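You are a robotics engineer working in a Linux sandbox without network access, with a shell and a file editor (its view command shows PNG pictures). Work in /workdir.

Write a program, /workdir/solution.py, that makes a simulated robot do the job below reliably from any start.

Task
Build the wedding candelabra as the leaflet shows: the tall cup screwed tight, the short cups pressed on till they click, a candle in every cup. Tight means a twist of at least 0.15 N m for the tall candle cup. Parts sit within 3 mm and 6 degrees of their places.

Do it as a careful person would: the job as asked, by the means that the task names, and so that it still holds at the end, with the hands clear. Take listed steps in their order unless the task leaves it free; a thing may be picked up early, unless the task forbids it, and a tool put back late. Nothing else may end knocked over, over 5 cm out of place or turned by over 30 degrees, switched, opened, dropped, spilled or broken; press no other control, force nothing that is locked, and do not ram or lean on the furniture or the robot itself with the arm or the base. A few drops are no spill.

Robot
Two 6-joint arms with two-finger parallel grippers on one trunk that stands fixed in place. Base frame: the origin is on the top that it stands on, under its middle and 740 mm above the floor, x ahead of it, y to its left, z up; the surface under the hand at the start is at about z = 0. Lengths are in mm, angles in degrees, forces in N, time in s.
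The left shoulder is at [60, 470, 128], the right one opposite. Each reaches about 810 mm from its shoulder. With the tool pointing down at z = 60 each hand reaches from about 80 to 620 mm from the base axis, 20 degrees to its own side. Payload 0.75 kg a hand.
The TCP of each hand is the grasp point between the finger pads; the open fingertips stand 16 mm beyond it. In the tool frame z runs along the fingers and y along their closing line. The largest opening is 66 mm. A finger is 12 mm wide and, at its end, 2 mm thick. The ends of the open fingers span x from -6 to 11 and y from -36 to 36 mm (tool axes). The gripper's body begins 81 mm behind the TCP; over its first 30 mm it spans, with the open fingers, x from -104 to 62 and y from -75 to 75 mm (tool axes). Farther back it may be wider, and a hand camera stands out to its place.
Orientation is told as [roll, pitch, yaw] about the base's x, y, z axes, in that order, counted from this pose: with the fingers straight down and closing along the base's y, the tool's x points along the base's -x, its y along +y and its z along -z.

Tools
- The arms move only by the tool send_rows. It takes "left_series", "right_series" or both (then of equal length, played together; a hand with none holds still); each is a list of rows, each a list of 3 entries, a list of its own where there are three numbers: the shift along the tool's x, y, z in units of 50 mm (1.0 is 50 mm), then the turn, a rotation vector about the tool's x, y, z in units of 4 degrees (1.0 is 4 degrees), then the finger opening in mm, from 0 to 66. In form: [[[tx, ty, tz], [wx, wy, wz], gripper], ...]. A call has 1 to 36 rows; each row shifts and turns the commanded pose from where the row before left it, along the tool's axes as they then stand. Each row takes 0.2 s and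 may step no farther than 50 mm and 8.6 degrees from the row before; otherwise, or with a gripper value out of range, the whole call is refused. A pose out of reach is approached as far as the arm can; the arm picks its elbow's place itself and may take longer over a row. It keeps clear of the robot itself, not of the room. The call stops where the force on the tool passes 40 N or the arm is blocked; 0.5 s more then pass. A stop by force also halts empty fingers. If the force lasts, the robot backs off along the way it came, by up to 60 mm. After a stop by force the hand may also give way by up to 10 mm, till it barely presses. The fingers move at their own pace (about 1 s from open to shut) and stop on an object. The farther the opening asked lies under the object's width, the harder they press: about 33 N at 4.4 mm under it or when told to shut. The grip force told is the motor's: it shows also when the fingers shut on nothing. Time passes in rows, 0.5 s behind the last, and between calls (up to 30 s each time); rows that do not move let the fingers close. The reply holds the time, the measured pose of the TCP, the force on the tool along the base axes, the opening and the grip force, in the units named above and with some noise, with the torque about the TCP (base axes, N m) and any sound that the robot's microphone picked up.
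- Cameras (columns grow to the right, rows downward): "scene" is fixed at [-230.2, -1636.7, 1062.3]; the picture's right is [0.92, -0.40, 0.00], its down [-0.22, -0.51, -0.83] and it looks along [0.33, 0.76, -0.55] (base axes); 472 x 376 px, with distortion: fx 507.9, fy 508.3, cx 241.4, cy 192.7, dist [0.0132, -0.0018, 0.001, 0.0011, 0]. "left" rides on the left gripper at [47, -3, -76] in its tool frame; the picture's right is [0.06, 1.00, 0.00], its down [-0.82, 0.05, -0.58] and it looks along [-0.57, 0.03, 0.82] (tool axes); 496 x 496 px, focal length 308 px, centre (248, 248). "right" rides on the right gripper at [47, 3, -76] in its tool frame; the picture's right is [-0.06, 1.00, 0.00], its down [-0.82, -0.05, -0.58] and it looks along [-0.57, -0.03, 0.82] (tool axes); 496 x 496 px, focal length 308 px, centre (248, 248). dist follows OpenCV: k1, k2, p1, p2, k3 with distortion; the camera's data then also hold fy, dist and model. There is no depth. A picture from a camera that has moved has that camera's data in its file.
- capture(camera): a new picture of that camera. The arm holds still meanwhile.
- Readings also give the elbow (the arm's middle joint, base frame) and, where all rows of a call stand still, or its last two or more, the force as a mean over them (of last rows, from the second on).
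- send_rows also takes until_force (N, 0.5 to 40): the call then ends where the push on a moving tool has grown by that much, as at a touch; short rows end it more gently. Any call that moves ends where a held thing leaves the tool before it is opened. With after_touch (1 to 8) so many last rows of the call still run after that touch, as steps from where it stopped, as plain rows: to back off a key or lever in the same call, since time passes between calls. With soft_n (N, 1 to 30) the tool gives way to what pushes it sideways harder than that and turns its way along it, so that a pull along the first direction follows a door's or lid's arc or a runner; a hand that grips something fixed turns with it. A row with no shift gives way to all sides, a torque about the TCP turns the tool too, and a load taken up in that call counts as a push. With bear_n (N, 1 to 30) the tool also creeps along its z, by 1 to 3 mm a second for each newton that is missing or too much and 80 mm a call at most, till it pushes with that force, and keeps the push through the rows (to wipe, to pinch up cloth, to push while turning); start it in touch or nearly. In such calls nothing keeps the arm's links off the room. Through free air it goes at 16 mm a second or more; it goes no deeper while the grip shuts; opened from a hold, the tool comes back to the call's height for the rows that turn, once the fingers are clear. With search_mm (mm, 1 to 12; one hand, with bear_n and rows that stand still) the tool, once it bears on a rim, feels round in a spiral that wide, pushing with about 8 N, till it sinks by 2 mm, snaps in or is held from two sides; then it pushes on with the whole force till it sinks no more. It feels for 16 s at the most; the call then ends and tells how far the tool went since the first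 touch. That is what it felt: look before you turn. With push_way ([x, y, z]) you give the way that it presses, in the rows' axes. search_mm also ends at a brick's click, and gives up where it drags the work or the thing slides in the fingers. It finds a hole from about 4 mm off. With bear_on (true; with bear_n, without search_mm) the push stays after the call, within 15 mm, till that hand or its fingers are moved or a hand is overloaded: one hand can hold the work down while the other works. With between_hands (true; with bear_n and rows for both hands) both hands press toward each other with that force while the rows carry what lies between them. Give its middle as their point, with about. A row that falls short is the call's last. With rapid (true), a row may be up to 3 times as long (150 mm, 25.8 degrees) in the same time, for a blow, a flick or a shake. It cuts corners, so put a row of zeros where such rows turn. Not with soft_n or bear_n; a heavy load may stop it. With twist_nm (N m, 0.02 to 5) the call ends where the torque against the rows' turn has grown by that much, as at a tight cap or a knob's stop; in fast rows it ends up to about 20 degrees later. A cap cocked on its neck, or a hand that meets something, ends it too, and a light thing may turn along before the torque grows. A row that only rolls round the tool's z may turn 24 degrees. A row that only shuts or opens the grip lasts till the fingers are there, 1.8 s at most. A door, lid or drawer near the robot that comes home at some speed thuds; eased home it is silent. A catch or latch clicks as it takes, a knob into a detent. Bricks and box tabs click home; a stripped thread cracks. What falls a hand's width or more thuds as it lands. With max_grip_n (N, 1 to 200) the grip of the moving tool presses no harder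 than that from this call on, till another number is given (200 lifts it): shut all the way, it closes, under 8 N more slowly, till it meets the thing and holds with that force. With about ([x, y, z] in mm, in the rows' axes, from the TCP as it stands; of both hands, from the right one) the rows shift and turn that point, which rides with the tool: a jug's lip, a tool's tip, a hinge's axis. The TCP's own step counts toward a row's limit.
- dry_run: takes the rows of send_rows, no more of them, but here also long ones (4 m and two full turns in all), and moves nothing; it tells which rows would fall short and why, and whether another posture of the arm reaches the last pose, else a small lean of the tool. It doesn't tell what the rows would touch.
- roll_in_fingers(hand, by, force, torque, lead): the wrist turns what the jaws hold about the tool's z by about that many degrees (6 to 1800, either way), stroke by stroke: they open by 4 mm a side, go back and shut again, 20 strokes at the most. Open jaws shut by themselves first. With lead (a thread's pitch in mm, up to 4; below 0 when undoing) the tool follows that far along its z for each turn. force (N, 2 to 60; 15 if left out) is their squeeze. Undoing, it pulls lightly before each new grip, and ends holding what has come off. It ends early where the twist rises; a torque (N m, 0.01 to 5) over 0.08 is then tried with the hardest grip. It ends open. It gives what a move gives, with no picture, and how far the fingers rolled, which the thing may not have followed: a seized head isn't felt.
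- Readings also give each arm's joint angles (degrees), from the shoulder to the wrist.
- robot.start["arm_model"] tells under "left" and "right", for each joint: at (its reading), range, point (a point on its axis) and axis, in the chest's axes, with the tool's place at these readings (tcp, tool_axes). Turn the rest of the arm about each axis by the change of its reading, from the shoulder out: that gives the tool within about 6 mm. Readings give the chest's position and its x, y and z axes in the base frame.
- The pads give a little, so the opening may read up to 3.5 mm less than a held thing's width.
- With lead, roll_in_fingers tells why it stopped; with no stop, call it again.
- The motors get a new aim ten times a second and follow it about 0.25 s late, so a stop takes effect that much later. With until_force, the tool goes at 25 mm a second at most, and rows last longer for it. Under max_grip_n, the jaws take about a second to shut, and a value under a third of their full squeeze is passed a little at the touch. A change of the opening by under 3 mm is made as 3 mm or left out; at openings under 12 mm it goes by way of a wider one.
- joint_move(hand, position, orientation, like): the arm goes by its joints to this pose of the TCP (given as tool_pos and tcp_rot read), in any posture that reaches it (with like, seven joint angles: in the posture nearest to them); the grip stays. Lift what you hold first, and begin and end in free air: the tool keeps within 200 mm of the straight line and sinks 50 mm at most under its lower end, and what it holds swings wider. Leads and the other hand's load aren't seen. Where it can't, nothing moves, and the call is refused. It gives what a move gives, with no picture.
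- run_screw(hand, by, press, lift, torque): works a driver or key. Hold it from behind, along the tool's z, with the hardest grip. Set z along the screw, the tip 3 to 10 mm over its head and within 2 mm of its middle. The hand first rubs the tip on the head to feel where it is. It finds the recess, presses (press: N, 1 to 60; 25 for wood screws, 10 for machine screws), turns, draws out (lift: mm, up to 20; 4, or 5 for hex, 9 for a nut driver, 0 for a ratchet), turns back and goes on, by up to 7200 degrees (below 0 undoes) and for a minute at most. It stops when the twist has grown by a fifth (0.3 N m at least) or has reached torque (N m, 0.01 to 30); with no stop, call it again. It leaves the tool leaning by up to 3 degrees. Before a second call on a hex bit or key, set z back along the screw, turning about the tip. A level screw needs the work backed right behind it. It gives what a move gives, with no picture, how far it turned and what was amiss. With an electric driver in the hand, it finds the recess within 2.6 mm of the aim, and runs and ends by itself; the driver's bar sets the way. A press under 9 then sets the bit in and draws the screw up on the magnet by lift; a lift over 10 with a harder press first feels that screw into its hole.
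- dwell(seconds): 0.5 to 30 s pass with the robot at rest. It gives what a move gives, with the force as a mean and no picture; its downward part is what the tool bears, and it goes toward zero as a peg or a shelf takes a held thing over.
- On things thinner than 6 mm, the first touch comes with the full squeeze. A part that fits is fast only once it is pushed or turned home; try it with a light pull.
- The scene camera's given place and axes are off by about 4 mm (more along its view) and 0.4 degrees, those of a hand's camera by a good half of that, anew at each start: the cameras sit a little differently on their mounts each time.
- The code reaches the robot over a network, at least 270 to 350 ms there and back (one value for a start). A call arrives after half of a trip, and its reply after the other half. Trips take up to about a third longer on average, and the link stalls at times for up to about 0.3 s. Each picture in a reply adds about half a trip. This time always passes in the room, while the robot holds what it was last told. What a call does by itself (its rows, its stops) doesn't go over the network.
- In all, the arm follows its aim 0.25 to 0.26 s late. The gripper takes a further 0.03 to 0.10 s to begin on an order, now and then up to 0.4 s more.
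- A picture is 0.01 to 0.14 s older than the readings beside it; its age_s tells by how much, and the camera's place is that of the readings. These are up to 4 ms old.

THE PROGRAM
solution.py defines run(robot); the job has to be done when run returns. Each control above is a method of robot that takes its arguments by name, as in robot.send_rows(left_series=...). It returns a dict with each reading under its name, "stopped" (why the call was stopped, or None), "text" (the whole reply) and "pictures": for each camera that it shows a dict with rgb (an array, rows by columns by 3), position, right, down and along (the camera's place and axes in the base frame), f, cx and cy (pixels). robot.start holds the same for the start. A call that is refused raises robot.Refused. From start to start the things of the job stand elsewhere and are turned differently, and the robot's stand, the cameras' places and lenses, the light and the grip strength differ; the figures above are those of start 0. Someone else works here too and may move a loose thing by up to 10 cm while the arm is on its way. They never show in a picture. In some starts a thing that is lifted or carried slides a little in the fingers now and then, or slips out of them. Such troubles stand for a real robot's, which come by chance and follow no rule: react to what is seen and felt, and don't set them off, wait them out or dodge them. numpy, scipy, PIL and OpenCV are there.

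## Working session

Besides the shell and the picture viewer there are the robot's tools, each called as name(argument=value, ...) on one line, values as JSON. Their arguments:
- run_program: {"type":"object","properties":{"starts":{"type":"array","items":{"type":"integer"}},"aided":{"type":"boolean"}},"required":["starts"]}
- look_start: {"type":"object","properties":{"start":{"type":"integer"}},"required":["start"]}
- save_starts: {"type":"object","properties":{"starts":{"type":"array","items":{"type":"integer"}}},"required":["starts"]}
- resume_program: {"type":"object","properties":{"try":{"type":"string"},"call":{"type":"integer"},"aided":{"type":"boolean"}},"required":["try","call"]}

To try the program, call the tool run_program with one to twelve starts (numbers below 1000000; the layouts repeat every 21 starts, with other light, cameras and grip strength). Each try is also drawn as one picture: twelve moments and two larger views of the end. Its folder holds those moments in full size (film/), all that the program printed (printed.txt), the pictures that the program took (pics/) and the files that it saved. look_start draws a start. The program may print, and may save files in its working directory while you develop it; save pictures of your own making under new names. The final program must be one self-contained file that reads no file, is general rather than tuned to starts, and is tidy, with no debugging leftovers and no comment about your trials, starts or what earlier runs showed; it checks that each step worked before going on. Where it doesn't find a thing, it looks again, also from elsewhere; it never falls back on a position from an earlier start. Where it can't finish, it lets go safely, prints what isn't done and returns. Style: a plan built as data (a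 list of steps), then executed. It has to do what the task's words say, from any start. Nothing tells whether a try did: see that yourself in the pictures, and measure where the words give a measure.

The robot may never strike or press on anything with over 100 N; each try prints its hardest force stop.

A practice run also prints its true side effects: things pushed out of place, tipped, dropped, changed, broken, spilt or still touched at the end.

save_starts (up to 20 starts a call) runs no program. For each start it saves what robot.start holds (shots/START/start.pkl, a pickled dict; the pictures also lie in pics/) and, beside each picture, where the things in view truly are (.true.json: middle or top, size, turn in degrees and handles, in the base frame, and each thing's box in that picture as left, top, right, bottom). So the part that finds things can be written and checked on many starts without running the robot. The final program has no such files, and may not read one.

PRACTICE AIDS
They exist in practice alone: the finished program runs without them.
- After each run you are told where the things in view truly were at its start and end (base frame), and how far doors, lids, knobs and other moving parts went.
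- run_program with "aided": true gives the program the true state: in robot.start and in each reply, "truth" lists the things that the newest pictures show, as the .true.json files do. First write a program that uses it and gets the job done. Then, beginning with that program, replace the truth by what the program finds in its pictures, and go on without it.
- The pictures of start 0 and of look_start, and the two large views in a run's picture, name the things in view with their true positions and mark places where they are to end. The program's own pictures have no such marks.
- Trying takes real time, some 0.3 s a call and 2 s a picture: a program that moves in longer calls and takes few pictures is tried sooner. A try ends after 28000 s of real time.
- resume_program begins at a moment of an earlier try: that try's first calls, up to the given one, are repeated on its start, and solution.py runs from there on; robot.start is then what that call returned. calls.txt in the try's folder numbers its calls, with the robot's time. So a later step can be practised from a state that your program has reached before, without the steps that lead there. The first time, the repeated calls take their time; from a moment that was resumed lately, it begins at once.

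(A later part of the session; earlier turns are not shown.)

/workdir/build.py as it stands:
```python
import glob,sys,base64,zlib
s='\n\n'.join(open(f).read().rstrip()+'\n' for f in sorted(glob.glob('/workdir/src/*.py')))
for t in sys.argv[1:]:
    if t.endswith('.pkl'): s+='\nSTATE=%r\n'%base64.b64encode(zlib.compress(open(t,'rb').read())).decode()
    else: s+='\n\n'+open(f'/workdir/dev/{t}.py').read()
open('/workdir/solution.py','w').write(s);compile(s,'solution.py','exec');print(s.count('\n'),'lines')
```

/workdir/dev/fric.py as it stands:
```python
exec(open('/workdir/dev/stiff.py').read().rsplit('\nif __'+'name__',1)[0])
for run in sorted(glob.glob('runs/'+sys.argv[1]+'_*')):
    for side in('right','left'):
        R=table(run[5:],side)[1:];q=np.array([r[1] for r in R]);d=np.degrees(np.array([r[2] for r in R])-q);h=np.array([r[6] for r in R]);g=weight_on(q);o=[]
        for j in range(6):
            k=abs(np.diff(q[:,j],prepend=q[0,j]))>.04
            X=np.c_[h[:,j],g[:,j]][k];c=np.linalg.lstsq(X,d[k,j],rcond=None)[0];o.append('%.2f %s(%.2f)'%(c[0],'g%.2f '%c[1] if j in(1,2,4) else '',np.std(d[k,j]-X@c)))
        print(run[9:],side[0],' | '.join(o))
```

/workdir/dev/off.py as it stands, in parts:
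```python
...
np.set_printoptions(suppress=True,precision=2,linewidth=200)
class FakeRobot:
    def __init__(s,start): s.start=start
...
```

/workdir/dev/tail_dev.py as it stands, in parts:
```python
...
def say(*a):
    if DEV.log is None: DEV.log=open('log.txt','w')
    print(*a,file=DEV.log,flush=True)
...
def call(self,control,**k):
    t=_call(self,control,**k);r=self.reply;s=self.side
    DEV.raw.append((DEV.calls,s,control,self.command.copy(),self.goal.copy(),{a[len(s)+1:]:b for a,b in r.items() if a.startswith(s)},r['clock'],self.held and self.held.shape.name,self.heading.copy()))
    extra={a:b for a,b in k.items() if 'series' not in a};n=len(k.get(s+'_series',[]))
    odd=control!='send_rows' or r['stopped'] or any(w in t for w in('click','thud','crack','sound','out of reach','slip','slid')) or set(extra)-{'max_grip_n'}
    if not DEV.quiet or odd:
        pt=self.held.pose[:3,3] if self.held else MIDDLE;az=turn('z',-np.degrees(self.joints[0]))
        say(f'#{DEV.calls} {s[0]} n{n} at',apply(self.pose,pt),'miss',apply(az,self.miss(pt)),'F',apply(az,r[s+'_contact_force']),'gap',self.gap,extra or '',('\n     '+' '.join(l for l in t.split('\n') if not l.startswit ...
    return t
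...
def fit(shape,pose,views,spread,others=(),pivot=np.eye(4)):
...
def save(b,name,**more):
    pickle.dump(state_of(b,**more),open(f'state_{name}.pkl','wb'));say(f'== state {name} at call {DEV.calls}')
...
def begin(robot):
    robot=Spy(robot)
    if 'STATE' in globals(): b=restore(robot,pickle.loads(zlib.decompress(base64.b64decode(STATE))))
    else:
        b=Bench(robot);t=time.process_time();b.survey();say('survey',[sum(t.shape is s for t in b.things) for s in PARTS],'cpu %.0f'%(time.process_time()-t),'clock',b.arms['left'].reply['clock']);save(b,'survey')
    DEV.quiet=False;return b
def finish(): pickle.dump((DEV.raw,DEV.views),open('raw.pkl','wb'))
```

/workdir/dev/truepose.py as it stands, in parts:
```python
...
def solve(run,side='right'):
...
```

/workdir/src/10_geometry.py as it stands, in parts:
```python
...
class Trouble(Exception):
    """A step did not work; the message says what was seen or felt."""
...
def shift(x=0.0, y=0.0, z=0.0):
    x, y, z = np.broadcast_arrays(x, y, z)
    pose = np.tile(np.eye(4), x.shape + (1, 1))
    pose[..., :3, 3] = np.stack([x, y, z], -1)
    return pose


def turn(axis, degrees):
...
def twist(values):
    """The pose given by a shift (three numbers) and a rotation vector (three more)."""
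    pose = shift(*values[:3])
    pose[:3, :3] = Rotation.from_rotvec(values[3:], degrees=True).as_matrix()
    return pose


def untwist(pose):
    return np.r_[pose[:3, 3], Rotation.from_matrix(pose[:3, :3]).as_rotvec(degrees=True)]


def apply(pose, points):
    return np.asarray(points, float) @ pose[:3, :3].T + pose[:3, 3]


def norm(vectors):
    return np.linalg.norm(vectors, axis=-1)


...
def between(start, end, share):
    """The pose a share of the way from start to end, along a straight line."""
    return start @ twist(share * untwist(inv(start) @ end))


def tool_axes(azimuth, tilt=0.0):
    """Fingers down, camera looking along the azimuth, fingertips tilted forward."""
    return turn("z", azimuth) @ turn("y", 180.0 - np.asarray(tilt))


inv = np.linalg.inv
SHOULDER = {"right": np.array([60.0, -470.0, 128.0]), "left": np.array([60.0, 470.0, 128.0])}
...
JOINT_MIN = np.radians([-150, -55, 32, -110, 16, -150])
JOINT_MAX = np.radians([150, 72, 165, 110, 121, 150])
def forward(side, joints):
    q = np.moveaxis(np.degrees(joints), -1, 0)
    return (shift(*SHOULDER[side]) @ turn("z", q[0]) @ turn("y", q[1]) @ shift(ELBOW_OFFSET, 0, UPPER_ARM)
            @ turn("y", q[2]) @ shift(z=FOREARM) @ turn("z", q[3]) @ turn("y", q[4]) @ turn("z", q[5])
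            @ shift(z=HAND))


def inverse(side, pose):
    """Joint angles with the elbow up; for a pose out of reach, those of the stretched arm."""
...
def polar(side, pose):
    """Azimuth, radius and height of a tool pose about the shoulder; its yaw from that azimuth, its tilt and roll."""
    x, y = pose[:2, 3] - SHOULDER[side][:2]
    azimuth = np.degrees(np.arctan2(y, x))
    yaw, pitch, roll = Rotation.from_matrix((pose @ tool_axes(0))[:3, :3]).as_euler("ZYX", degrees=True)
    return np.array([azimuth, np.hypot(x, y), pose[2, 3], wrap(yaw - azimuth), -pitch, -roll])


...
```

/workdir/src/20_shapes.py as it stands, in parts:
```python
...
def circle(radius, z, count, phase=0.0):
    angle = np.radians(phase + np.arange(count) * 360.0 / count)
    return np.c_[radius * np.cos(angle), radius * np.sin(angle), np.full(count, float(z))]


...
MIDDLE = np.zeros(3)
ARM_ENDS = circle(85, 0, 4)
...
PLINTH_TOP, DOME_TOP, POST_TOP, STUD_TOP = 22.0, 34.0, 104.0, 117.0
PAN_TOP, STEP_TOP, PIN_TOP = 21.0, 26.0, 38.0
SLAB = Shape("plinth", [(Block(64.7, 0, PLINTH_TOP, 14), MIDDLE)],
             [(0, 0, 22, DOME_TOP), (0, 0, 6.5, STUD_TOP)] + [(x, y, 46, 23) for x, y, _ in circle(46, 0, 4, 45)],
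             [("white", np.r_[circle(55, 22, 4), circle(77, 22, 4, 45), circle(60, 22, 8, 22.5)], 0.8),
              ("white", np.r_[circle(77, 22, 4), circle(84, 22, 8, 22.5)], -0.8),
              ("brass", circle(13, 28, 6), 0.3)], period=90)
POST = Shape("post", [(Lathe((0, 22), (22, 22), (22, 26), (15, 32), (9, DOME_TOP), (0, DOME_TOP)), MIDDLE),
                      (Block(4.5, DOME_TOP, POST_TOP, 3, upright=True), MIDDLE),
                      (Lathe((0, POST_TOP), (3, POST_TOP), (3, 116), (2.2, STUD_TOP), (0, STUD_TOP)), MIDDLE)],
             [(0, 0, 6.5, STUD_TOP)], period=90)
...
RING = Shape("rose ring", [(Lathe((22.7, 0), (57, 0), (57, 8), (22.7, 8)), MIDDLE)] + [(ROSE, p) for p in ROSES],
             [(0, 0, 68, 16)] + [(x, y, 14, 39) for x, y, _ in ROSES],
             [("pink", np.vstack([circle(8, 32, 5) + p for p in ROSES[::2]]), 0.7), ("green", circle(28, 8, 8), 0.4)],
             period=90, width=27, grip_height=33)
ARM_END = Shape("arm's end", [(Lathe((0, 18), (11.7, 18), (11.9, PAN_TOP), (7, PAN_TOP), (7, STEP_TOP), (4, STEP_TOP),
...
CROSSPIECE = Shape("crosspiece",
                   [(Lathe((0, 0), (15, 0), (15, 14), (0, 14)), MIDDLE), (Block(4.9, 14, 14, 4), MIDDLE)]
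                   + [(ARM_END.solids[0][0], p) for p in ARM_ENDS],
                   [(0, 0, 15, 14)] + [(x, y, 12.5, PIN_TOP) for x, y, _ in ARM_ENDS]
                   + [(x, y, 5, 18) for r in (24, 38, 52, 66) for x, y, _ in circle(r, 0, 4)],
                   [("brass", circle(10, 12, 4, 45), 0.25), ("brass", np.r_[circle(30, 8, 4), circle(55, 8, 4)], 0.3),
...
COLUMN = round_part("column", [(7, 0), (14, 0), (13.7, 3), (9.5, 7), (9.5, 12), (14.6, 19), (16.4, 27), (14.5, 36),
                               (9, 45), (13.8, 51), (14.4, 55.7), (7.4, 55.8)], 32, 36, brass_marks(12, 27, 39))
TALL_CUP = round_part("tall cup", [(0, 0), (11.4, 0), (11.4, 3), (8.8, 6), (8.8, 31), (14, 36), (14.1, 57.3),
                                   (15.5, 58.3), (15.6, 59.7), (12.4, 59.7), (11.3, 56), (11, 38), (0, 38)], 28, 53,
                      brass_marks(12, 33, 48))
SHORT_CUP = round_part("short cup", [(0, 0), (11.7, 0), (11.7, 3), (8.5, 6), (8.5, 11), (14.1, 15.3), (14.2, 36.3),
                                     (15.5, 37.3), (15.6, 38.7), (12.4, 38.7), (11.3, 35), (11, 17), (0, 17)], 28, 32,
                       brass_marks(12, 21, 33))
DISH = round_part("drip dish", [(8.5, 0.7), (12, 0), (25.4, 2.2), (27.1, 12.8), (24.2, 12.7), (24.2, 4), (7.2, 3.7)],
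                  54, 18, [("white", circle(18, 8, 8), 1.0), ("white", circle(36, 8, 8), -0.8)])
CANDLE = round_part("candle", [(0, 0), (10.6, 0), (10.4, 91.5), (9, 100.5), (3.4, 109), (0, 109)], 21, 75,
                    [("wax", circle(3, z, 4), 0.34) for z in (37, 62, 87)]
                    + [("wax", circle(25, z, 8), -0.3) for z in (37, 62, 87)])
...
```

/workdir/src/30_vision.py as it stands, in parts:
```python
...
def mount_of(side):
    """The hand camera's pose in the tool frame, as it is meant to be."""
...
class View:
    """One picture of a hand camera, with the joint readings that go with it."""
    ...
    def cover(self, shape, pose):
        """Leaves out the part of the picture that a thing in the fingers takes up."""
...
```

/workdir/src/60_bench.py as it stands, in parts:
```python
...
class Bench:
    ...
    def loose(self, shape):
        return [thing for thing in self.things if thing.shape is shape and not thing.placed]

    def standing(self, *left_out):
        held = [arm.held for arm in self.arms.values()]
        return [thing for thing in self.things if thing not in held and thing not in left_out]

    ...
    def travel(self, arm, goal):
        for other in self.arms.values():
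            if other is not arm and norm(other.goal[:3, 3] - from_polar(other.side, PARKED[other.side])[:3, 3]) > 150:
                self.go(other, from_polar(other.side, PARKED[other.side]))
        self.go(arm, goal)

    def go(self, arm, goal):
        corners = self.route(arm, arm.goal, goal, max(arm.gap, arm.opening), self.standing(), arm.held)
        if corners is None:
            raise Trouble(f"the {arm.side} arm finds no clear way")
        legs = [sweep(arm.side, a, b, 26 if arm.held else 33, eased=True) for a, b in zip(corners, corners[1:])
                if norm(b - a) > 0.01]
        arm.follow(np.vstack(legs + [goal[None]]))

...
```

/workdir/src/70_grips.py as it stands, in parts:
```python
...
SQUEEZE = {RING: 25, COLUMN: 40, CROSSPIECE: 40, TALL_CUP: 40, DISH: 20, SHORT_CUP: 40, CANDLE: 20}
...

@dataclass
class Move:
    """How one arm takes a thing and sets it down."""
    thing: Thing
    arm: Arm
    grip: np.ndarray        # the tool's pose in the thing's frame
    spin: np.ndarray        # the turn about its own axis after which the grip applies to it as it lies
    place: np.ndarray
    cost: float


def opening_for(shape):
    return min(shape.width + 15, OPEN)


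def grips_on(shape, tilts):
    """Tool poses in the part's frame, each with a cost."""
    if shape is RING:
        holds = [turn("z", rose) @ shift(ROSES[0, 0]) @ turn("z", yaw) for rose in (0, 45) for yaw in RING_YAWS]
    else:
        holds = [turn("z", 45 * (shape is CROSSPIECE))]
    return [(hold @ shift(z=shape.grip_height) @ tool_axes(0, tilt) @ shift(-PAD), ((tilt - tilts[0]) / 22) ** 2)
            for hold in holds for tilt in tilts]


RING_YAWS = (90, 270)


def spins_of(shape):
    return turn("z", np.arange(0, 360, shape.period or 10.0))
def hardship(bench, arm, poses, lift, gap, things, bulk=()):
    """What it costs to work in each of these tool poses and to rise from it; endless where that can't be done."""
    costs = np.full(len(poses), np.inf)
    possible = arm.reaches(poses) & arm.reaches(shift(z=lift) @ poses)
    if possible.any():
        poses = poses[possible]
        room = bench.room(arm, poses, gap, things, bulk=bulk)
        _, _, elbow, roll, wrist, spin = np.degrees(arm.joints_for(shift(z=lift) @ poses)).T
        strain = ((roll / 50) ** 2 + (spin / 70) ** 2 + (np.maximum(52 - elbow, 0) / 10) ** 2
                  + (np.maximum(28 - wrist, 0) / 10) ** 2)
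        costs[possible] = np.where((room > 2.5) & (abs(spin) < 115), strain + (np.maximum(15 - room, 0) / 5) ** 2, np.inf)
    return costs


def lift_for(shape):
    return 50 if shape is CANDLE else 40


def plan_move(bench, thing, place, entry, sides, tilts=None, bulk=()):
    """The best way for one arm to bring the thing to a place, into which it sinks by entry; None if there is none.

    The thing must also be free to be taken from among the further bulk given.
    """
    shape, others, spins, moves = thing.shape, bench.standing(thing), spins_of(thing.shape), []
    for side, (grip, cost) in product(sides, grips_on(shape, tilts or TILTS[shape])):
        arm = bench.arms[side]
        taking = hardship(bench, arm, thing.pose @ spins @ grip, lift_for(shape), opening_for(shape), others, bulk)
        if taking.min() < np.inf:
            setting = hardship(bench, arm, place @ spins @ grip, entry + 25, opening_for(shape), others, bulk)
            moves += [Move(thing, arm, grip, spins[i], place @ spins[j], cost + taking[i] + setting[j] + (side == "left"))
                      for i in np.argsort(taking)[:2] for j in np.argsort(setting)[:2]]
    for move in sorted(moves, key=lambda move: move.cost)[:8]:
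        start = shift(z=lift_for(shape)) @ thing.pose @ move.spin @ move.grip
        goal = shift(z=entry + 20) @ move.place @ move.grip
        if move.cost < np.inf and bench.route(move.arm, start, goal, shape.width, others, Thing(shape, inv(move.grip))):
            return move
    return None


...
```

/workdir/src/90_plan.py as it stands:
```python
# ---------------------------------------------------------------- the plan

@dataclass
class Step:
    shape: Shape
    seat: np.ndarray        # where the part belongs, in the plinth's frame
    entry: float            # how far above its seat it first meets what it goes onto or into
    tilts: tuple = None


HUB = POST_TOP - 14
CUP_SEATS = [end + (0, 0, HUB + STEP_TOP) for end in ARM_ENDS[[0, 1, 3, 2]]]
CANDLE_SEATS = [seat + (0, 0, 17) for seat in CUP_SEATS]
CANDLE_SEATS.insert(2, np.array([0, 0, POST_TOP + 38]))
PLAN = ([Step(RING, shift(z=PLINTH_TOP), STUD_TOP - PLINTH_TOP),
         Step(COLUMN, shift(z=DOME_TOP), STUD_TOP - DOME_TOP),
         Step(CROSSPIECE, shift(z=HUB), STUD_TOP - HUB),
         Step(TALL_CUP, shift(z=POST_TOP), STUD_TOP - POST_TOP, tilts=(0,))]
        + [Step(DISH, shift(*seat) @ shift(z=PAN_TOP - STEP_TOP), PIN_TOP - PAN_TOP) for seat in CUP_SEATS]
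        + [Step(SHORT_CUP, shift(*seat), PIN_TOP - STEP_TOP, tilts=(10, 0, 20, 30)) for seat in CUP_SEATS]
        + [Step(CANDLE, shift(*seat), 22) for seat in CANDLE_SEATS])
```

run_program(starts=[0,1,2,3,5])

```text
start 0: the program ran to its end; ended at 156 s after 52 calls; force stops 0; side effects: none; picture: runs/011_start0/film.png
truly, at the start (base frame, mm): marble plinth middle [360.0, -330.0, 58.0], turned -90.0 degrees; rose ring middle [455.0, -515.0, 19.0], turned -90.0 degrees; candelabra column middle [386.0, -714.0, 28.0], turned -175.0 degrees; candelabra crosspiece middle [266.0, -525.0, 18.0], turned -42.0 degrees; drip dish middle [326.0, -215.0, 7.0], turned -122.0 degrees; drip dish middle [236.0, -39.0, 7.0], turned 98.0 degrees; drip dish middle [335.0, -96.0, 7.0], turned -129.0 degrees; drip dish middle [187.0, -331.0, 7.0], turned 112.0 degrees; dinner candle middle [445.0, -205.0, 63.0], turned -90.0 degrees; dinner candle middle [445.0, -155.0, 63.0], turned -90.0 degrees; dinner candle middle [445.0, -105.0, 63.0], turned -90.0 degrees; dinner candle middle [445.0, -55.0, 63.0], turned -90.0 degrees; dinner candle middle [445.0, -5.0, 63.0], turned -90.0 degrees; tall candle cup middle [72.0, -632.0, 30.0], turned 158.0 degrees; short candle cup middle [136.0, -176.0, 20.0], turned -161.0 degrees; short candle cup middle [483.0, -268.0, 20.0], turned -6.0 degrees
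truly, at the end (base frame, mm): marble plinth middle [360.0, -330.0, 58.0], turned -90.0 degrees; rose ring middle [455.0, -515.0, 19.0], turned -90.0 degrees; candelabra column middle [386.0, -714.0, 28.0], turned -175.0 degrees; candelabra crosspiece middle [266.0, -525.0, 18.0], turned -42.0 degrees; drip dish middle [326.0, -215.0, 7.0], turned -122.0 degrees; drip dish middle [236.0, -39.0, 7.0], turned 98.0 degrees; drip dish middle [335.0, -96.0, 7.0], turned -129.0 degrees; drip dish middle [187.0, -331.0, 7.0], turned 112.0 degrees; dinner candle middle [445.0, -205.0, 63.0], turned -90.0 degrees; dinner candle middle [445.0, -155.0, 63.0], turned -90.0 degrees; dinner candle middle [445.0, -105.0, 63.0], turned -90.0 degrees; dinner candle middle [445.0, -55.0, 63.0], turned -90.0 degrees; dinner candle middle [445.0, -5.0, 63.0], turned -90.0 degrees; tall candle cup middle [72.0, -632.0, 30.0], turned 158.0 degrees; short candle cup middle [136.0, -176.0, 20.0], turned -161.0 degrees; short candle cup middle [483.0, -268.0, 20.0], turned -6.0 degrees

start 1: the program ran to its end; ended at 156 s after 52 calls; force stops 0; side effects: none; picture: runs/011_start1/film.png
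truly, at the start (base frame, mm): marble plinth middle [368.0, -121.0, 58.0], turned -86.0 degrees; rose ring middle [455.0, -315.0, 19.0], turned -90.0 degrees; candelabra column middle [280.0, -503.0, 28.0], turned 173.0 degrees; candelabra crosspiece middle [264.0, -326.0, 18.0], turned -52.0 degrees; drip dish middle [227.0, 62.0, 7.0], turned -94.0 degrees; drip dish middle [108.0, 58.0, 7.0], turned -57.0 degrees; drip dish middle [579.0, 132.0, 7.0], turned -54.0 degrees; drip dish middle [270.0, 145.0, 7.0], turned 107.0 degrees; dinner candle middle [408.0, 5.0, 63.0], turned -97.0 degrees; dinner candle middle [414.0, 55.0, 63.0], turned -97.0 degrees; dinner candle middle [420.0, 104.0, 63.0], turned -97.0 degrees; dinner candle middle [426.0, 154.0, 63.0], turned -97.0 degrees; dinner candle middle [432.0, 204.0, 63.0], turned -97.0 degrees; tall candle cup middle [488.0, -128.0, 30.0], turned 10.0 degrees; short candle cup middle [327.0, 0.0, 20.0], turned -76.0 degrees; short candle cup middle [260.0, -94.0, 20.0], turned 63.0 degrees
truly, at the end (base frame, mm): marble plinth middle [368.0, -121.0, 58.0], turned -86.0 degrees; rose ring middle [455.0, -315.0, 19.0], turned -90.0 degrees; candelabra column middle [280.0, -503.0, 28.0], turned 173.0 degrees; candelabra crosspiece middle [264.0, -326.0, 18.0], turned -52.0 degrees; drip dish middle [227.0, 62.0, 7.0], turned -94.0 degrees; drip dish middle [108.0, 58.0, 7.0], turned -57.0 degrees; drip dish middle [579.0, 132.0, 7.0], turned -54.0 degrees; drip dish middle [270.0, 145.0, 7.0], turned 107.0 degrees; dinner candle middle [408.0, 5.0, 63.0], turned -97.0 degrees; dinner candle middle [414.0, 55.0, 63.0], turned -97.0 degrees; dinner candle middle [420.0, 104.0, 63.0], turned -97.0 degrees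; dinner candle middle [426.0, 154.0, 63.0], turned -97.0 degrees; dinner candle middle [432.0, 204.0, 63.0], turned -97.0 degrees; tall candle cup middle [488.0, -128.0, 30.0], turned 10.0 degrees; short candle cup middle [327.0, 0.0, 20.0], turned -76.0 degrees; short candle cup middle [260.0, -94.0, 20.0], turned 63.0 degrees

start 2: the program ran to its end; ended at 158 s after 52 calls; force stops 0; side effects: none; picture: runs/011_start2/film.png
truly, at the start (base frame, mm): marble plinth middle [361.0, -117.0, 58.0], turned -91.0 degrees; rose ring middle [447.0, -305.0, 19.0], turned -90.0 degrees; candelabra column middle [420.0, -439.0, 28.0], turned 94.0 degrees; candelabra crosspiece middle [234.0, -333.0, 18.0], turned -14.0 degrees; drip dish middle [143.0, -21.0, 7.0], turned -138.0 degrees; drip dish middle [162.0, 118.0, 7.0], turned -74.0 degrees; drip dish middle [230.0, -125.0, 7.0], turned -10.0 degrees; drip dish middle [358.0, 191.0, 7.0], turned -90.0 degrees; dinner candle middle [476.0, -3.0, 63.0], turned -90.0 degrees; dinner candle middle [476.0, 47.0, 63.0], turned -90.0 degrees; dinner candle middle [476.0, 97.0, 63.0], turned -90.0 degrees; dinner candle middle [475.0, 147.0, 63.0], turned -90.0 degrees; dinner candle middle [475.0, 197.0, 63.0], turned -90.0 degrees; tall candle cup middle [338.0, -531.0, 30.0], turned 150.0 degrees; short candle cup middle [215.0, -53.0, 20.0], turned -179.0 degrees; short candle cup middle [489.0, -147.0, 20.0], turned -26.0 degrees
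truly, at the end (base frame, mm): marble plinth middle [361.0, -117.0, 58.0], turned -91.0 degrees; rose ring middle [447.0, -305.0, 19.0], turned -90.0 degrees; candelabra column middle [420.0, -439.0, 28.0], turned 94.0 degrees; candelabra crosspiece middle [234.0, -333.0, 18.0], turned -14.0 degrees; drip dish middle [143.0, -21.0, 7.0], turned -138.0 degrees; drip dish middle [162.0, 118.0, 7.0], turned -74.0 degrees; drip dish middle [230.0, -125.0, 7.0], turned -10.0 degrees; drip dish middle [358.0, 191.0, 7.0], turned -90.0 degrees; dinner candle middle [476.0, -3.0, 63.0], turned -90.0 degrees; dinner candle middle [476.0, 47.0, 63.0], turned -90.0 degrees; dinner candle middle [476.0, 97.0, 63.0], turned -90.0 degrees; dinner candle middle [475.0, 147.0, 63.0], turned -90.0 degrees; dinner candle middle [475.0, 197.0, 63.0], turned -90.0 degrees; tall candle cup middle [338.0, -531.0, 30.0], turned 150.0 degrees; short candle cup middle [215.0, -53.0, 20.0], turned -179.0 degrees; short candle cup middle [489.0, -147.0, 20.0], turned -26.0 degrees

start 3: the program ran to its end; ended at 155 s after 52 calls; force stops 0; side effects: none; picture: runs/011_start3/film.png
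truly, at the start (base frame, mm): marble plinth middle [339.0, -169.0, 58.0], turned -85.0 degrees; rose ring middle [455.0, -365.0, 19.0], turned -90.0 degrees; candelabra column middle [441.0, -568.0, 28.0], turned 160.0 degrees; candelabra crosspiece middle [256.0, -388.0, 18.0], turned -32.0 degrees; drip dish middle [112.0, -135.0, 7.0], turned 36.0 degrees; drip dish middle [217.0, 73.0, 7.0], turned -164.0 degrees; drip dish middle [281.0, -37.0, 7.0], turned -80.0 degrees; drip dish middle [548.0, 99.0, 7.0], turned -76.0 degrees; dinner candle middle [421.0, -38.0, 63.0], turned -74.0 degrees; dinner candle middle [407.0, 10.0, 63.0], turned -74.0 degrees; dinner candle middle [393.0, 58.0, 63.0], turned -74.0 degrees; dinner candle middle [379.0, 106.0, 63.0], turned -74.0 degrees; dinner candle middle [365.0, 154.0, 63.0], turned -74.0 degrees; tall candle cup middle [180.0, -574.0, 30.0], turned 151.0 degrees; short candle cup middle [91.0, -210.0, 20.0], turned -56.0 degrees; short candle cup middle [486.0, -206.0, 20.0], turned -70.0 degrees
truly, at the end (base frame, mm): marble plinth middle [339.0, -169.0, 58.0], turned -85.0 degrees; rose ring middle [455.0, -365.0, 19.0], turned -90.0 degrees; candelabra column middle [441.0, -568.0, 28.0], turned 160.0 degrees; candelabra crosspiece middle [256.0, -388.0, 18.0], turned -32.0 degrees; drip dish middle [112.0, -135.0, 7.0], turned 36.0 degrees; drip dish middle [217.0, 73.0, 7.0], turned -164.0 degrees; drip dish middle [281.0, -37.0, 7.0], turned -80.0 degrees; drip dish middle [548.0, 99.0, 7.0], turned -76.0 degrees; dinner candle middle [421.0, -38.0, 63.0], turned -74.0 degrees; dinner candle middle [407.0, 10.0, 63.0], turned -74.0 degrees; dinner candle middle [393.0, 58.0, 63.0], turned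 -74.0 degrees; dinner candle middle [379.0, 106.0, 63.0], turned -74.0 degrees; dinner candle middle [365.0, 154.0, 63.0], turned -74.0 degrees; tall candle cup middle [180.0, -574.0, 30.0], turned 151.0 degrees; short candle cup middle [91.0, -210.0, 20.0], turned -56.0 degrees; short candle cup middle [486.0, -206.0, 20.0], turned -70.0 degrees

start 5: the program ran to its end; ended at 156 s after 52 calls; force stops 0; side effects: none; picture: runs/011_start5/film.png
truly, at the start (base frame, mm): marble plinth middle [343.0, -123.0, 58.0], turned -86.0 degrees; rose ring middle [455.0, -315.0, 19.0], turned -90.0 degrees; candelabra column middle [285.0, -523.0, 28.0], turned -119.0 degrees; candelabra crosspiece middle [264.0, -318.0, 18.0], turned -40.0 degrees; drip dish middle [140.0, 128.0, 7.0], turned 138.0 degrees; drip dish middle [209.0, 1.0, 7.0], turned -85.0 degrees; drip dish middle [574.0, 180.0, 7.0], turned -55.0 degrees; drip dish middle [465.0, -91.0, 7.0], turned -30.0 degrees; dinner candle middle [442.0, 18.0, 63.0], turned -81.0 degrees; dinner candle middle [434.0, 67.0, 63.0], turned -81.0 degrees; dinner candle middle [426.0, 117.0, 63.0], turned -81.0 degrees; dinner candle middle [417.0, 166.0, 63.0], turned -81.0 degrees; dinner candle middle [409.0, 215.0, 63.0], turned -81.0 degrees; tall candle cup middle [352.0, -488.0, 30.0], turned -82.0 degrees; short candle cup middle [446.0, -163.0, 20.0], turned -169.0 degrees; short candle cup middle [238.0, -72.0, 20.0], turned 103.0 degrees
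truly, at the end (base frame, mm): marble plinth middle [343.0, -123.0, 58.0], turned -86.0 degrees; rose ring middle [455.0, -315.0, 19.0], turned -90.0 degrees; candelabra column middle [285.0, -523.0, 28.0], turned -119.0 degrees; candelabra crosspiece middle [264.0, -318.0, 18.0], turned -40.0 degrees; drip dish middle [140.0, 128.0, 7.0], turned 138.0 degrees; drip dish middle [209.0, 1.0, 7.0], turned -85.0 degrees; drip dish middle [574.0, 180.0, 7.0], turned -55.0 degrees; drip dish middle [465.0, -91.0, 7.0], turned -30.0 degrees; dinner candle middle [442.0, 18.0, 63.0], turned -81.0 degrees; dinner candle middle [434.0, 67.0, 63.0], turned -81.0 degrees; dinner candle middle [426.0, 117.0, 63.0], turned -81.0 degrees; dinner candle middle [417.0, 166.0, 63.0], turned -81.0 degrees; dinner candle middle [409.0, 215.0, 63.0], turned -81.0 degrees; tall candle cup middle [352.0, -488.0, 30.0], turned -82.0 degrees; short candle cup middle [446.0, -163.0, 20.0], turned -169.0 degrees; short candle cup middle [238.0, -72.0, 20.0], turned 103.0 degrees
```

```bash
cd /workdir; OMP_NUM_THREADS=1 python3 dev/fric.py 011; cat runs/011_start*/log.txt | grep -v joint_move | grep -v "'hand'" | grep -v '^ *$' | head
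```

```text
start0 r 0.23 (0.19) | 0.73 g-1.72 (0.17) | 0.50 g-0.91 (0.17) | 0.21 (0.20) | 0.24 g-3.75 (0.15) | 0.24 (0.28)
start0 l 0.22 (0.21) | 0.87 g-1.92 (0.13) | 0.49 g-0.56 (0.18) | 0.18 (0.18) | 0.31 g-4.76 (0.18) | 0.19 (0.32)
start1 r 0.25 (0.18) | 0.78 g-1.84 (0.21) | 0.46 g-0.56 (0.22) | 0.24 (0.18) | 0.27 g-6.46 (0.25) | 0.31 (0.23)
start1 l 0.29 (0.18) | 0.99 g-1.97 (0.19) | 0.66 g-0.59 (0.20) | 0.21 (0.22) | 0.20 g-1.96 (0.20) | 0.17 (0.24)
start2 r 0.13 (0.16) | 0.65 g-1.52 (0.18) | 0.51 g-0.93 (0.19) | 0.19 (0.22) | 0.30 g-4.50 (0.17) | 0.20 (0.28)
start2 l 0.23 (0.18) | 0.82 g-2.01 (0.18) | 0.40 g-0.48 (0.22) | 0.23 (0.18) | 0.21 g-2.23 (0.15) | 0.27 (0.25)
start3 r 0.20 (0.18) | 0.70 g-1.80 (0.18) | 0.49 g-0.63 (0.17) | 0.21 (0.22) | 0.21 g-5.66 (0.11) | 0.29 (0.20)
start3 l 0.20 (0.19) | 0.80 g-1.81 (0.16) | 0.38 g-0.69 (0.13) | 0.24 (0.20) | 0.27 g-0.06 (0.13) | 0.25 (0.26)
start5 r 0.24 (0.19) | 0.79 g-1.68 (0.17) | 0.56 g-0.84 (0.12) | 0.19 (0.18) | 0.29 g-4.94 (0.12) | 0.21 (0.21)
start5 l 0.22 (0.12) | 0.79 g-1.90 (0.17) | 0.48 g-0.71 (0.13) | 0.16 (0.21) | 0.25 g-1.03 (0.15) | 0.19 (0.23)
```

```bash
cd /workdir && cat > src/40_arm.py <<'E'
# ---------------------------------------------------------------- the arms

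OPEN = 66.0
WAIST, LIFT, WRIST = 0, 1, 4
# how far each joint stays behind its command: under the arm's weight, and for friction
SAG, FRICTION = np.radians([0, -1.82, -0.69, 0, -4.0, 0]), np.radians([0.22, 0.78, 0.48, 0.21, 0.26, 0.23])


def weight_on(joints):
    """The torque that the arm's weight puts on each joint, in a measure of its own."""
    _, shoulder, elbow, _, wrist, _ = np.moveaxis(joints, -1, 0)
    hand = 0.09 * np.sin(shoulder + elbow + wrist)
    forearm = 0.42 * np.sin(shoulder + elbow) + hand
    upper_arm = 0.13 * np.cos(shoulder) + 0.66 * np.sin(shoulder) + forearm
    return np.stack([0 * hand, upper_arm, forearm, 0 * hand, hand, 0 * hand], -1)


class Arm:
    """One arm. All poses given to it and taken from it are true ones, corrected by its calibration."""

    # joint offsets, shift and lean of the foot, shift and turn of the camera, give of shoulder, elbow and wrist
    ERROR_SPREAD = np.array([2.0] * 6 + [4, 4, 4, 0.3, 0.3] + [2, 2, 3, 0.25, 0.25, 0.25] + [0.5, 0.5, 1.0])

    def __init__(self, robot, side):
        self.robot, self.side, self.reply = robot, side, robot.start
        self.errors = np.zeros(len(self.ERROR_SPREAD))
        self.opening, self.held = OPEN, None
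        self.camera_bias = shift(*((self.reading @ mount_of(side))[:3, 3] - robot.start["pictures"][side]["position"]))
        self.anchor()

    # ---- where it is

    @property
    def reading(self):
        roll, pitch, yaw = self.reply[self.side + "_tcp_rot"]
        axes = turn("z", yaw) @ turn("y", pitch) @ turn("x", roll) @ tool_axes(0)
        return shift(*self.reply[self.side + "_tool_pos"]) @ axes

    @property
    def gap(self):
        return self.reply[self.side + "_finger_gap"]

    @property
    def joints(self):
        return inverse(self.side, self.reading)

    @property
    def pose(self):
        return self.true_pose(self.joints)

    @property
    def mount(self):
        return shift(*self.errors[11:14]) @ mount_of(self.side) @ twist(np.r_[MIDDLE, self.errors[14:17]])

    @property
    def support(self):
        """The upward force on the tool, from the shoulder's torque; it includes that joint's friction."""
        lever = (self.reading[:3, 3] - SHOULDER[self.side]) / 1000
        torque = np.cross(lever, self.reply[self.side + "_contact_force"]) + self.reply[self.side + "_moment"]
        return (torque[0] * lever[1] - torque[1] * lever[0]) / (lever[:2] @ lever[:2])

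    def deflection(self, joints):
        """How far the joints truly are from their readings, in radians."""
        return np.radians(self.errors[:6] + weight_on(joints) * np.insert(self.errors[17:], [0, 2, 3], 0))

    def foot(self):
        shoulder = shift(*SHOULDER[self.side])
        return shoulder @ twist(np.r_[self.errors[6:11], 0]) @ inv(shoulder)

    def true_pose(self, joints):
        return self.foot() @ forward(self.side, joints + self.deflection(joints))

    def joints_for(self, pose):
        """The joint readings at which the tool truly has this pose."""
        true = inverse(self.side, inv(self.foot()) @ pose)
        return true - self.deflection(true - self.deflection(true))

    def reaches(self, poses):
        joints = self.joints_for(poses)
        return ((joints > JOINT_MIN) & (joints < JOINT_MAX)).all(-1)

    def miss(self, point=MIDDLE):
        """How far a point that rides with the tool is from where the goal would have it."""
        return apply(self.pose, point) - apply(self.goal, point)

    def look(self):
        return View(self, self.robot.capture(camera=self.side)["pictures"][self.side])

    # ---- moving it

    def call(self, control, **arguments):
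        self.reply = getattr(self.robot, control)(**arguments)
        return self.reply["text"]

    def anchor(self):
        """Makes the commanded pose known again, and such that the arm stays where it is."""
        self.goal, self.aim, self.heading, self.lag = self.pose, self.joints, np.zeros(6), np.zeros(6)
        self.command = forward(self.side, self.aim + SAG * weight_on(self.aim))
        angles = Rotation.from_matrix((self.command @ tool_axes(0))[:3, :3]).as_euler("xyz", degrees=True)
        self.call("joint_move", hand=self.side, position=self.command[:3, 3].tolist(), orientation=angles.tolist(),
                  like=self.reply[self.side + "_joint angles"])

    def send(self, commands, **options):
        """Plays commanded poses, in as many rows as they need."""
        rows = []
        for command in commands:
            step = untwist(inv(self.command) @ command)
            count = int(max(norm(step[:3]) / 48, norm(step[3:]) / 8.4)) + 1
            ends = [between(self.command, command, share) for share in np.linspace(0, 1, count + 1)]
            rows += [untwist(inv(a) @ b) for a, b in zip(ends, ends[1:])]
            self.command = command
        rows = [[(row[:3] / 50).tolist(), (row[3:] / 4).tolist(), self.opening] for row in rows]
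        for first in range(0, len(rows), 36):
            text = self.call("send_rows", **{self.side + "_series": rows[first:first + 36]}, **options)
            short = self.reply["stopped"] or ("out of reach" if "out of reach" in text else None)
            if short:
                self.anchor()
                raise Trouble(f"the {self.side} arm stopped short: {short}")

    def drive(self, aims):
        """Takes the joints through the aims, leading each by its sag and, the way it turns, by its friction."""
        commands = []
        for aim in aims:
            turning = abs(aim - self.aim) > 0.0008
            self.heading = np.where(turning, np.sign(aim - self.aim), self.heading)
            self.aim = np.where(turning, aim, self.aim)
            commands.append(aim + SAG * weight_on(aim) + FRICTION * self.heading + self.lag)
        self.send(forward(self.side, np.array(commands)))

    def follow(self, poses):
        self.goal = poses[-1]
        self.drive(self.joints_for(np.array(poses)))

    def learn(self, gain=0.5, joints=(1, 2, 4)):
        """Adds a share of the joints' present miss to their lead."""
        self.lag = (self.lag + gain * (self.aim - self.joints) * np.isin(range(6), joints)).clip(-0.03, 0.03)

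    def slope(self, joint, point):
        """How a point that rides with the tool moves for a radian of one joint."""
        return (apply(self.true_pose(self.joints + 1e-4 * np.eye(6)[joint]), point) - apply(self.pose, point)) / 1e-4

    def turn_only(self, turns):
        """Turns some joints, {joint: radians}, from where they are, and leaves the others stuck."""
        self.aim, self.heading = self.joints, np.zeros(6)
        self.drive([self.aim + [turns.get(joint, 0.0) for joint in range(6)]])

    def align(self, point, target, tolerance, tries=12):
        """Brings a point that rides with the tool over a target, by the waist and the wrist alone."""
        for _ in range(tries):
            slopes = np.array([self.slope(joint, point)[:2] for joint in (WAIST, WRIST)])
            turns = np.linalg.solve(slopes.T, target - apply(self.pose, point)[:2])
            turns = {joint: np.clip(angle, -0.03, 0.03) for joint, angle, slope in zip((WAIST, WRIST), turns, slopes)
                     if abs(angle) * norm(slope) > tolerance}
            if not turns:
                return
            self.turn_only(turns)
            self.learn(0.5, list(turns))

    def set_fingers(self, opening, force=None):
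        self.opening = float(np.clip(opening, 0, OPEN))
        self.send([self.command], **({"max_grip_n": force} if force else {}))
E
python3 - <<'E'
s=open('/workdir/src/20_shapes.py').read()
s=s.replace("period=90, width=27, grip_height=33)","period=90, width=28, grip_height=32)")
s=s.replace('''(14.4, 55.7), (7.4, 55.8)], 32, 36,''','''(14.4, 55.7), (7.4, 55.8)], 33, 36,''')
s=s.replace("(0, 38)], 28, 53,","(0, 38)], 31, 53,").replace("(0, 17)], 28, 32,","(0, 17)], 31, 32,")
open('/workdir/src/20_shapes.py','w').write(s)
s=open('/workdir/src/70_grips.py').read()
s=s.replace('''def opening_for(shape):
    return min(shape.width + 15, OPEN)
''','''def opening_for(shape):
    return shape.width + 12


def release_for(shape):
    return shape.width + (5 if shape is RING else 9)
''')
s=s.replace("for yaw in RING_YAWS]","for yaw in (90, 270)]").replace('''RING_YAWS = (90, 270)


''','')
s=s.replace("place @ spins @ grip, entry + 25, opening_for(shape)","place @ spins @ grip, entry + 25, release_for(shape)")
s=s.replace("(room > 2.5)","(room > 1.5)")
open('/workdir/src/70_grips.py','w').write(s)
s=open('/workdir/src/60_bench.py').read()
s=s.replace('''        arm.follow(np.vstack(legs + [goal[None]]))''','''        arm.lag = arm.lag / 2
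        arm.follow(np.vstack(legs + [goal[None]]))''')
open('/workdir/src/60_bench.py','w').write(s)
s=open('/workdir/src/20_shapes.py').read()
s=s.replace("[(0, 0, 22, DOME_TOP), (0, 0, 6.5, STUD_TOP)]","[(0, 0, 22, DOME_TOP), (0, 0, 5, STUD_TOP)]")
open('/workdir/src/20_shapes.py','w').write(s)
E
cat > src/80_skills.py <<'E'
# ---------------------------------------------------------------- handling

IN_HAND = (3, 0.6, 3, 0.8, 4, 0.8)      # how a part may shift and turn in the fingers, in the tool's axes


def lower(arm, goal, stride=6.0):
    """Brings the tool straight down through free air, in steps that correct its drift."""
    height, free = arm.goal[2, 3] - goal[2, 3], None
    for step, height in enumerate(np.linspace(height, 0, int(max(height, 0) / stride) + 2)[1:]):
        if step:
            arm.learn()
        arm.follow([shift(z=height) @ goal])
        free = arm.support if free is None else min(free, arm.support) if step > 1 else arm.support
        if arm.support > free + 9:
            raise Trouble("the hand meets something on its way down")


def rise(arm, height, stride=5.0):
    poses = shift(z=np.linspace(0, height, int(height / stride) + 2)[1:]) @ arm.goal
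    arm.follow([pose for pose in poses if arm.reaches(pose)] or [arm.goal])


def sight_loose(bench, thing, view):
    shape = thing.shape
    pose, quality = fit(shape, thing.pose, [view], (4, 4, 0, 0, 0, 3 * bool(shape.period)), bench.standing(thing))
    if quality < 0.4:
        raise Trouble(f"the {shape.name} is not where it was")
    thing.pose = pose


def take(bench, move):
    arm, thing, shape = move.arm, move.thing, move.thing.shape
    above = shift(z=shape.height - shape.grip_height + 35)
    bench.travel(arm, above @ thing.pose @ move.spin @ move.grip)
    arm.set_fingers(opening_for(shape))
    sight_loose(bench, thing, arm.look())
    grasp = thing.pose @ move.spin @ move.grip
    arm.follow([shift(z=-8) @ above @ grasp])
    arm.align(MIDDLE, grasp[:2, 3], 1.2)
    lower(arm, grasp, stride=8)
    for _ in range(3):
        if arm.miss()[2] > 1.5:
            arm.learn(1.0)
            arm.follow([grasp])
    arm.align(MIDDLE, grasp[:2, 3], 0.9)
    arm.set_fingers(0, SQUEEZE[shape])
    if not -6 < arm.gap - shape.width < 2.5:
        raise Trouble(f"the fingers shut to {arm.gap:.0f} mm on the {shape.name}")
    pose = inv(arm.pose) @ thing.pose @ move.spin
    thing.pose = shift(y=-apply(pose, move.grip[:3, 3])[1]) @ pose
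    arm.held = thing
    rise(arm, lift_for(shape), stride=4)


def sight_held(arm):
    """Looks how the part lies in the fingers; returns the view, without the part."""
    view, thing = arm.look(), arm.held
    pose, quality = fit(thing.shape, view.tool @ thing.pose, [view], IN_HAND, pivot=inv(thing.pose))
    if quality < 0.3:
        raise Trouble(f"the {thing.shape.name} is not seen in the fingers")
    thing.pose = inv(view.tool) @ pose
    view.cover(thing.shape, pose)
    return view


def height_over(arm, place):
    return (arm.pose @ arm.held.pose)[2, 3] - place[2, 3]


def dip(arm, place, height, free, push):
    """Lowers the part by the shoulder alone, which keeps it from drifting; says whether it got down to the height."""
    step = -2.0 / arm.slope(LIFT, arm.held.pose[:3, 3])[2]
    arm.turn_only({LIFT: step})
    for _ in range(12):
        if height_over(arm, place) < height or arm.support > free + push:
            break
        arm.drive([arm.aim + step * np.eye(6)[LIFT]])
    return height_over(arm, place) < height


def sink(arm, place, free, push):
    """Lowers the part till it bears with the push; returns how far above its place it is then."""
    goal = place @ inv(arm.held.pose)
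    aim = height_over(arm, place)
    while arm.support < free + push and aim > -12:
        aim -= 5.0 if aim > 12 else 2.0
        arm.follow([shift(z=aim) @ goal])
    return height_over(arm, place)


def insert(arm, place, gates):
    """Threads the part over or into its counterpart, which narrows at each of the gates' heights."""
    bottom = arm.held.pose[:3, 3]
    goal = place @ inv(arm.held.pose)
    for gate in gates:
        for offset in np.vstack([MIDDLE, circle(1.0, 0, 5), circle(2.0, 0, 7)]):
            lower(arm, shift(*offset) @ shift(z=gate + 4) @ goal, stride=5)
            free = arm.support
            arm.align(bottom, (place[:3, 3] + offset)[:2], 0.45)
            if dip(arm, place, max(gate - 3, 1.5), free, 6):
                break
            arm.follow([shift(z=gate + height) @ goal for height in (4, 8, 12)])
        else:
            raise Trouble(f"the {arm.held.shape.name} does not go in")
        arm.goal = shift(z=height_over(arm, place)) @ goal
    return sink(arm, place, free, 5), free


def let_go(arm, place):
    thing = arm.held
    arm.turn_only({})
    arm.set_fingers(release_for(thing.shape))
    thing.pose, arm.held, arm.goal = place, None, arm.pose
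    rise(arm, thing.shape.height - thing.shape.grip_height + 35)


def set_down(bench, move):
    arm = move.arm
    bench.travel(arm, shift(z=35) @ move.place @ inv(arm.held.pose))
    sight_held(arm)
    lower(arm, shift(z=6) @ move.place @ inv(arm.held.pose))
    if sink(arm, move.place, arm.support, 3) > 3:
        raise Trouble(f"the {move.thing.shape.name} does not come down on the table")
    let_go(arm, move.place)
E
python3 - <<'E'
s=open('/workdir/src/90_plan.py').read()
a=s.index('@dataclass')
s=s[:a]+'''@dataclass
class Step:
    shape: Shape
    seat: np.ndarray        # where the part belongs, in the plinth's frame
    gates: tuple            # the heights above its seat at which the way in narrows
    tilts: tuple = None

    @property
    def entry(self):
        return self.gates[0]


HUB = POST_TOP - 14
CUP_SEATS = [end + (0, 0, HUB + STEP_TOP) for end in ARM_ENDS[[0, 1, 3, 2]]]
CANDLE_SEATS = [seat + (0, 0, 17) for seat in CUP_SEATS]
CANDLE_SEATS.insert(2, np.array([0, 0, POST_TOP + 38]))
PLAN = ([Step(RING, shift(z=PLINTH_TOP), (STUD_TOP - PLINTH_TOP, 8)),
         Step(COLUMN, shift(z=DOME_TOP), (STUD_TOP - DOME_TOP, POST_TOP - DOME_TOP)),
         Step(CROSSPIECE, shift(z=HUB), (STUD_TOP - HUB, POST_TOP - HUB)),
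         Step(TALL_CUP, shift(z=POST_TOP), (STUD_TOP - POST_TOP,), tilts=(0,))]
        + [Step(DISH, shift(*seat) @ shift(z=PAN_TOP - STEP_TOP), (PIN_TOP - PAN_TOP, STEP_TOP - PAN_TOP))
           for seat in CUP_SEATS]
        + [Step(SHORT_CUP, shift(*seat), (PIN_TOP - STEP_TOP,), tilts=(10, 0, 20)) for seat in CUP_SEATS]
        + [Step(CANDLE, shift(*seat), (22,)) for seat in CANDLE_SEATS])
'''
open('/workdir/src/90_plan.py','w').write(s)
s=open('/workdir/dev/tail_dev.py').read()
s=s.replace("""'F',apply(az,r[s+'_contact_force']),""","""'F',apply(az,r[s+'_contact_force']),'S%.1f'%self.support,""")
s=s.replace("odd=control!='send_rows' or","odd=control not in('send_rows','joint_move') or").replace("or set(extra)-{'max_grip_n'}","or control=='send_rows' and set(extra)-{'max_grip_n'}").replace("if 'series' not in a}","if 'series' not in a and control!='joint_move'}")
open('/workdir/dev/tail_dev.py','w').write(s)
E
cat > dev/tail_t1.py <<'E'
def vantages(bench,arm,place,entry):
    goal=place@inv(arm.held.pose);fw=-goal[:3,0]*[1,1,0];fw/=norm(fw);V=[]
    for up,ahead in((38,28),(22,0)):
        bench.travel(arm,shift(*(fw*ahead+[0,0,entry+up]))@goal) if not V else arm.follow([shift(z=entry+38)@goal,shift(z=entry+30)@goal,shift(z=entry+up)@goal])
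        V.append(sight_held(arm))
    return V
def run(robot):
    try:
        b=begin(robot)
        for i,step in enumerate(PLAN[:3]):
            if b.loose(step.shape)==[]: continue
            t=b.loose(step.shape)[0];place=b.plinth.pose@step.seat
            m=plan_move(b,t,place,step.entry,['right'],step.tilts);a=m.arm
            say('STEP',t.shape.name,polar('right',t.pose@m.spin@m.grip),polar('right',m.place@m.grip),m.cost)
            take(b,m);V=vantages(b,a,m.place,step.entry)
            old=b.plinth.pose;b.plinth.pose,q=fit(SLAB,old,V,(2,2,0,0,0,1));m.place=b.plinth.pose@inv(old)@m.place
            p,q=fit(POST,b.plinth.pose,V,(1,1,.5,0,0,0),[t for t in b.standing() if t.placed and t is not b.plinth]);m.place=p@inv(b.plinth.pose)@m.place
            say('insert',m.place[:3,3]);h,free=insert(a,m.place,step.gates);say('height',h)
            let_go(a,m.place);t.placed=True
            fit(t.shape,t.pose,[a.look()],(1,1,2,1,1,2*bool(t.shape.period)))
            save(b,str(i))
    except Exception: say(traceback.format_exc())
    finish()
E
python3 build.py tail_dev tail_t1; OMP_NUM_THREADS=1 sed -i 's/^class FakeRobot:/class FakeRobot:\n    def joint_move(s,**k): return dict(s.start,text="")/' dev/off.py; OMP_NUM_THREADS=1 python3 dev/plan0.py 0 | cut -c1-200
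```

```text
1405 lines
0 9s rose r t15 y13>-17 c4.4 | colu r t15 y-3>-5 c3.0 | [clear short cup inf (477,-268) r t10 y44>1 c2.2(388,-536)] | [clear short cup inf (469,-352) r t10 y4>3 c1.6(220,-224)] | [clear drip dish inf 
```

run_program(starts=[0,1], aided=true)

```text
start 0: the program ran to its end; ended at 314 s after 206 calls; force stops 0; side effects: none; picture: runs/012_start0/film.png
truly, at the start (base frame, mm): marble plinth middle [360.0, -330.0, 58.0], turned -90.0 degrees; rose ring middle [455.0, -515.0, 19.0], turned -90.0 degrees; candelabra column middle [386.0, -714.0, 28.0], turned -175.0 degrees; candelabra crosspiece middle [266.0, -525.0, 18.0], turned -42.0 degrees; drip dish middle [326.0, -215.0, 7.0], turned -122.0 degrees; drip dish middle [236.0, -39.0, 7.0], turned 98.0 degrees; drip dish middle [335.0, -96.0, 7.0], turned -129.0 degrees; drip dish middle [187.0, -331.0, 7.0], turned 112.0 degrees; dinner candle middle [445.0, -205.0, 63.0], turned -90.0 degrees; dinner candle middle [445.0, -155.0, 63.0], turned -90.0 degrees; dinner candle middle [445.0, -105.0, 63.0], turned -90.0 degrees; dinner candle middle [445.0, -55.0, 63.0], turned -90.0 degrees; dinner candle middle [445.0, -5.0, 63.0], turned -90.0 degrees; tall candle cup middle [72.0, -632.0, 30.0], turned 158.0 degrees; short candle cup middle [136.0, -176.0, 20.0], turned -161.0 degrees; short candle cup middle [483.0, -268.0, 20.0], turned -6.0 degrees
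truly, at the end (base frame, mm): marble plinth middle [360.0, -328.0, 58.0], turned -90.0 degrees; rose ring middle [362.0, -328.0, 43.0], turned -89.0 degrees; candelabra column middle [360.0, -328.0, 62.0], turned -127.0 degrees; candelabra crosspiece middle [266.0, -525.0, 18.0], turned -42.0 degrees; drip dish middle [326.0, -215.0, 7.0], turned -122.0 degrees; drip dish middle [236.0, -39.0, 7.0], turned 98.0 degrees; drip dish middle [335.0, -96.0, 7.0], turned -129.0 degrees; drip dish middle [187.0, -331.0, 7.0], turned 112.0 degrees; dinner candle middle [445.0, -205.0, 63.0], turned -90.0 degrees; dinner candle middle [445.0, -155.0, 63.0], turned -90.0 degrees; dinner candle middle [445.0, -105.0, 63.0], turned -90.0 degrees; dinner candle middle [445.0, -55.0, 63.0], turned -90.0 degrees; dinner candle middle [445.0, -5.0, 63.0], turned -90.0 degrees; tall candle cup middle [72.0, -632.0, 30.0], turned 158.0 degrees; short candle cup middle [136.0, -176.0, 20.0], turned -161.0 degrees; short candle cup middle [483.0, -268.0, 20.0], turned -6.0 degrees

start 1: the program ran to its end; ended at 230 s after 121 calls; force stops 0; side effects: none; picture: runs/012_start1/film.png
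truly, at the start (base frame, mm): marble plinth middle [368.0, -121.0, 58.0], turned -86.0 degrees; rose ring middle [455.0, -315.0, 19.0], turned -90.0 degrees; candelabra column middle [280.0, -503.0, 28.0], turned 173.0 degrees; candelabra crosspiece middle [264.0, -326.0, 18.0], turned -52.0 degrees; drip dish middle [227.0, 62.0, 7.0], turned -94.0 degrees; drip dish middle [108.0, 58.0, 7.0], turned -57.0 degrees; drip dish middle [579.0, 132.0, 7.0], turned -54.0 degrees; drip dish middle [270.0, 145.0, 7.0], turned 107.0 degrees; dinner candle middle [408.0, 5.0, 63.0], turned -97.0 degrees; dinner candle middle [414.0, 55.0, 63.0], turned -97.0 degrees; dinner candle middle [420.0, 104.0, 63.0], turned -97.0 degrees; dinner candle middle [426.0, 154.0, 63.0], turned -97.0 degrees; dinner candle middle [432.0, 204.0, 63.0], turned -97.0 degrees; tall candle cup middle [488.0, -128.0, 30.0], turned 10.0 degrees; short candle cup middle [327.0, 0.0, 20.0], turned -76.0 degrees; short candle cup middle [260.0, -94.0, 20.0], turned 63.0 degrees
truly, at the end (base frame, mm): marble plinth middle [368.0, -121.0, 58.0], turned -86.0 degrees; rose ring middle [449.0, -411.0, 19.0], turned -93.0 degrees; candelabra column middle [280.0, -503.0, 28.0], turned 173.0 degrees; candelabra crosspiece middle [264.0, -326.0, 18.0], turned -52.0 degrees; drip dish middle [227.0, 62.0, 7.0], turned -94.0 degrees; drip dish middle [108.0, 58.0, 7.0], turned -57.0 degrees; drip dish middle [579.0, 132.0, 7.0], turned -54.0 degrees; drip dish middle [270.0, 145.0, 7.0], turned 107.0 degrees; dinner candle middle [408.0, 5.0, 63.0], turned -97.0 degrees; dinner candle middle [414.0, 55.0, 63.0], turned -97.0 degrees; dinner candle middle [420.0, 104.0, 63.0], turned -97.0 degrees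; dinner candle middle [426.0, 154.0, 63.0], turned -97.0 degrees; dinner candle middle [432.0, 204.0, 63.0], turned -97.0 degrees; tall candle cup middle [488.0, -128.0, 30.0], turned 10.0 degrees; short candle cup middle [327.0, 0.0, 20.0], turned -76.0 degrees; short candle cup middle [260.0, -94.0, 20.0], turned 63.0 degrees
```

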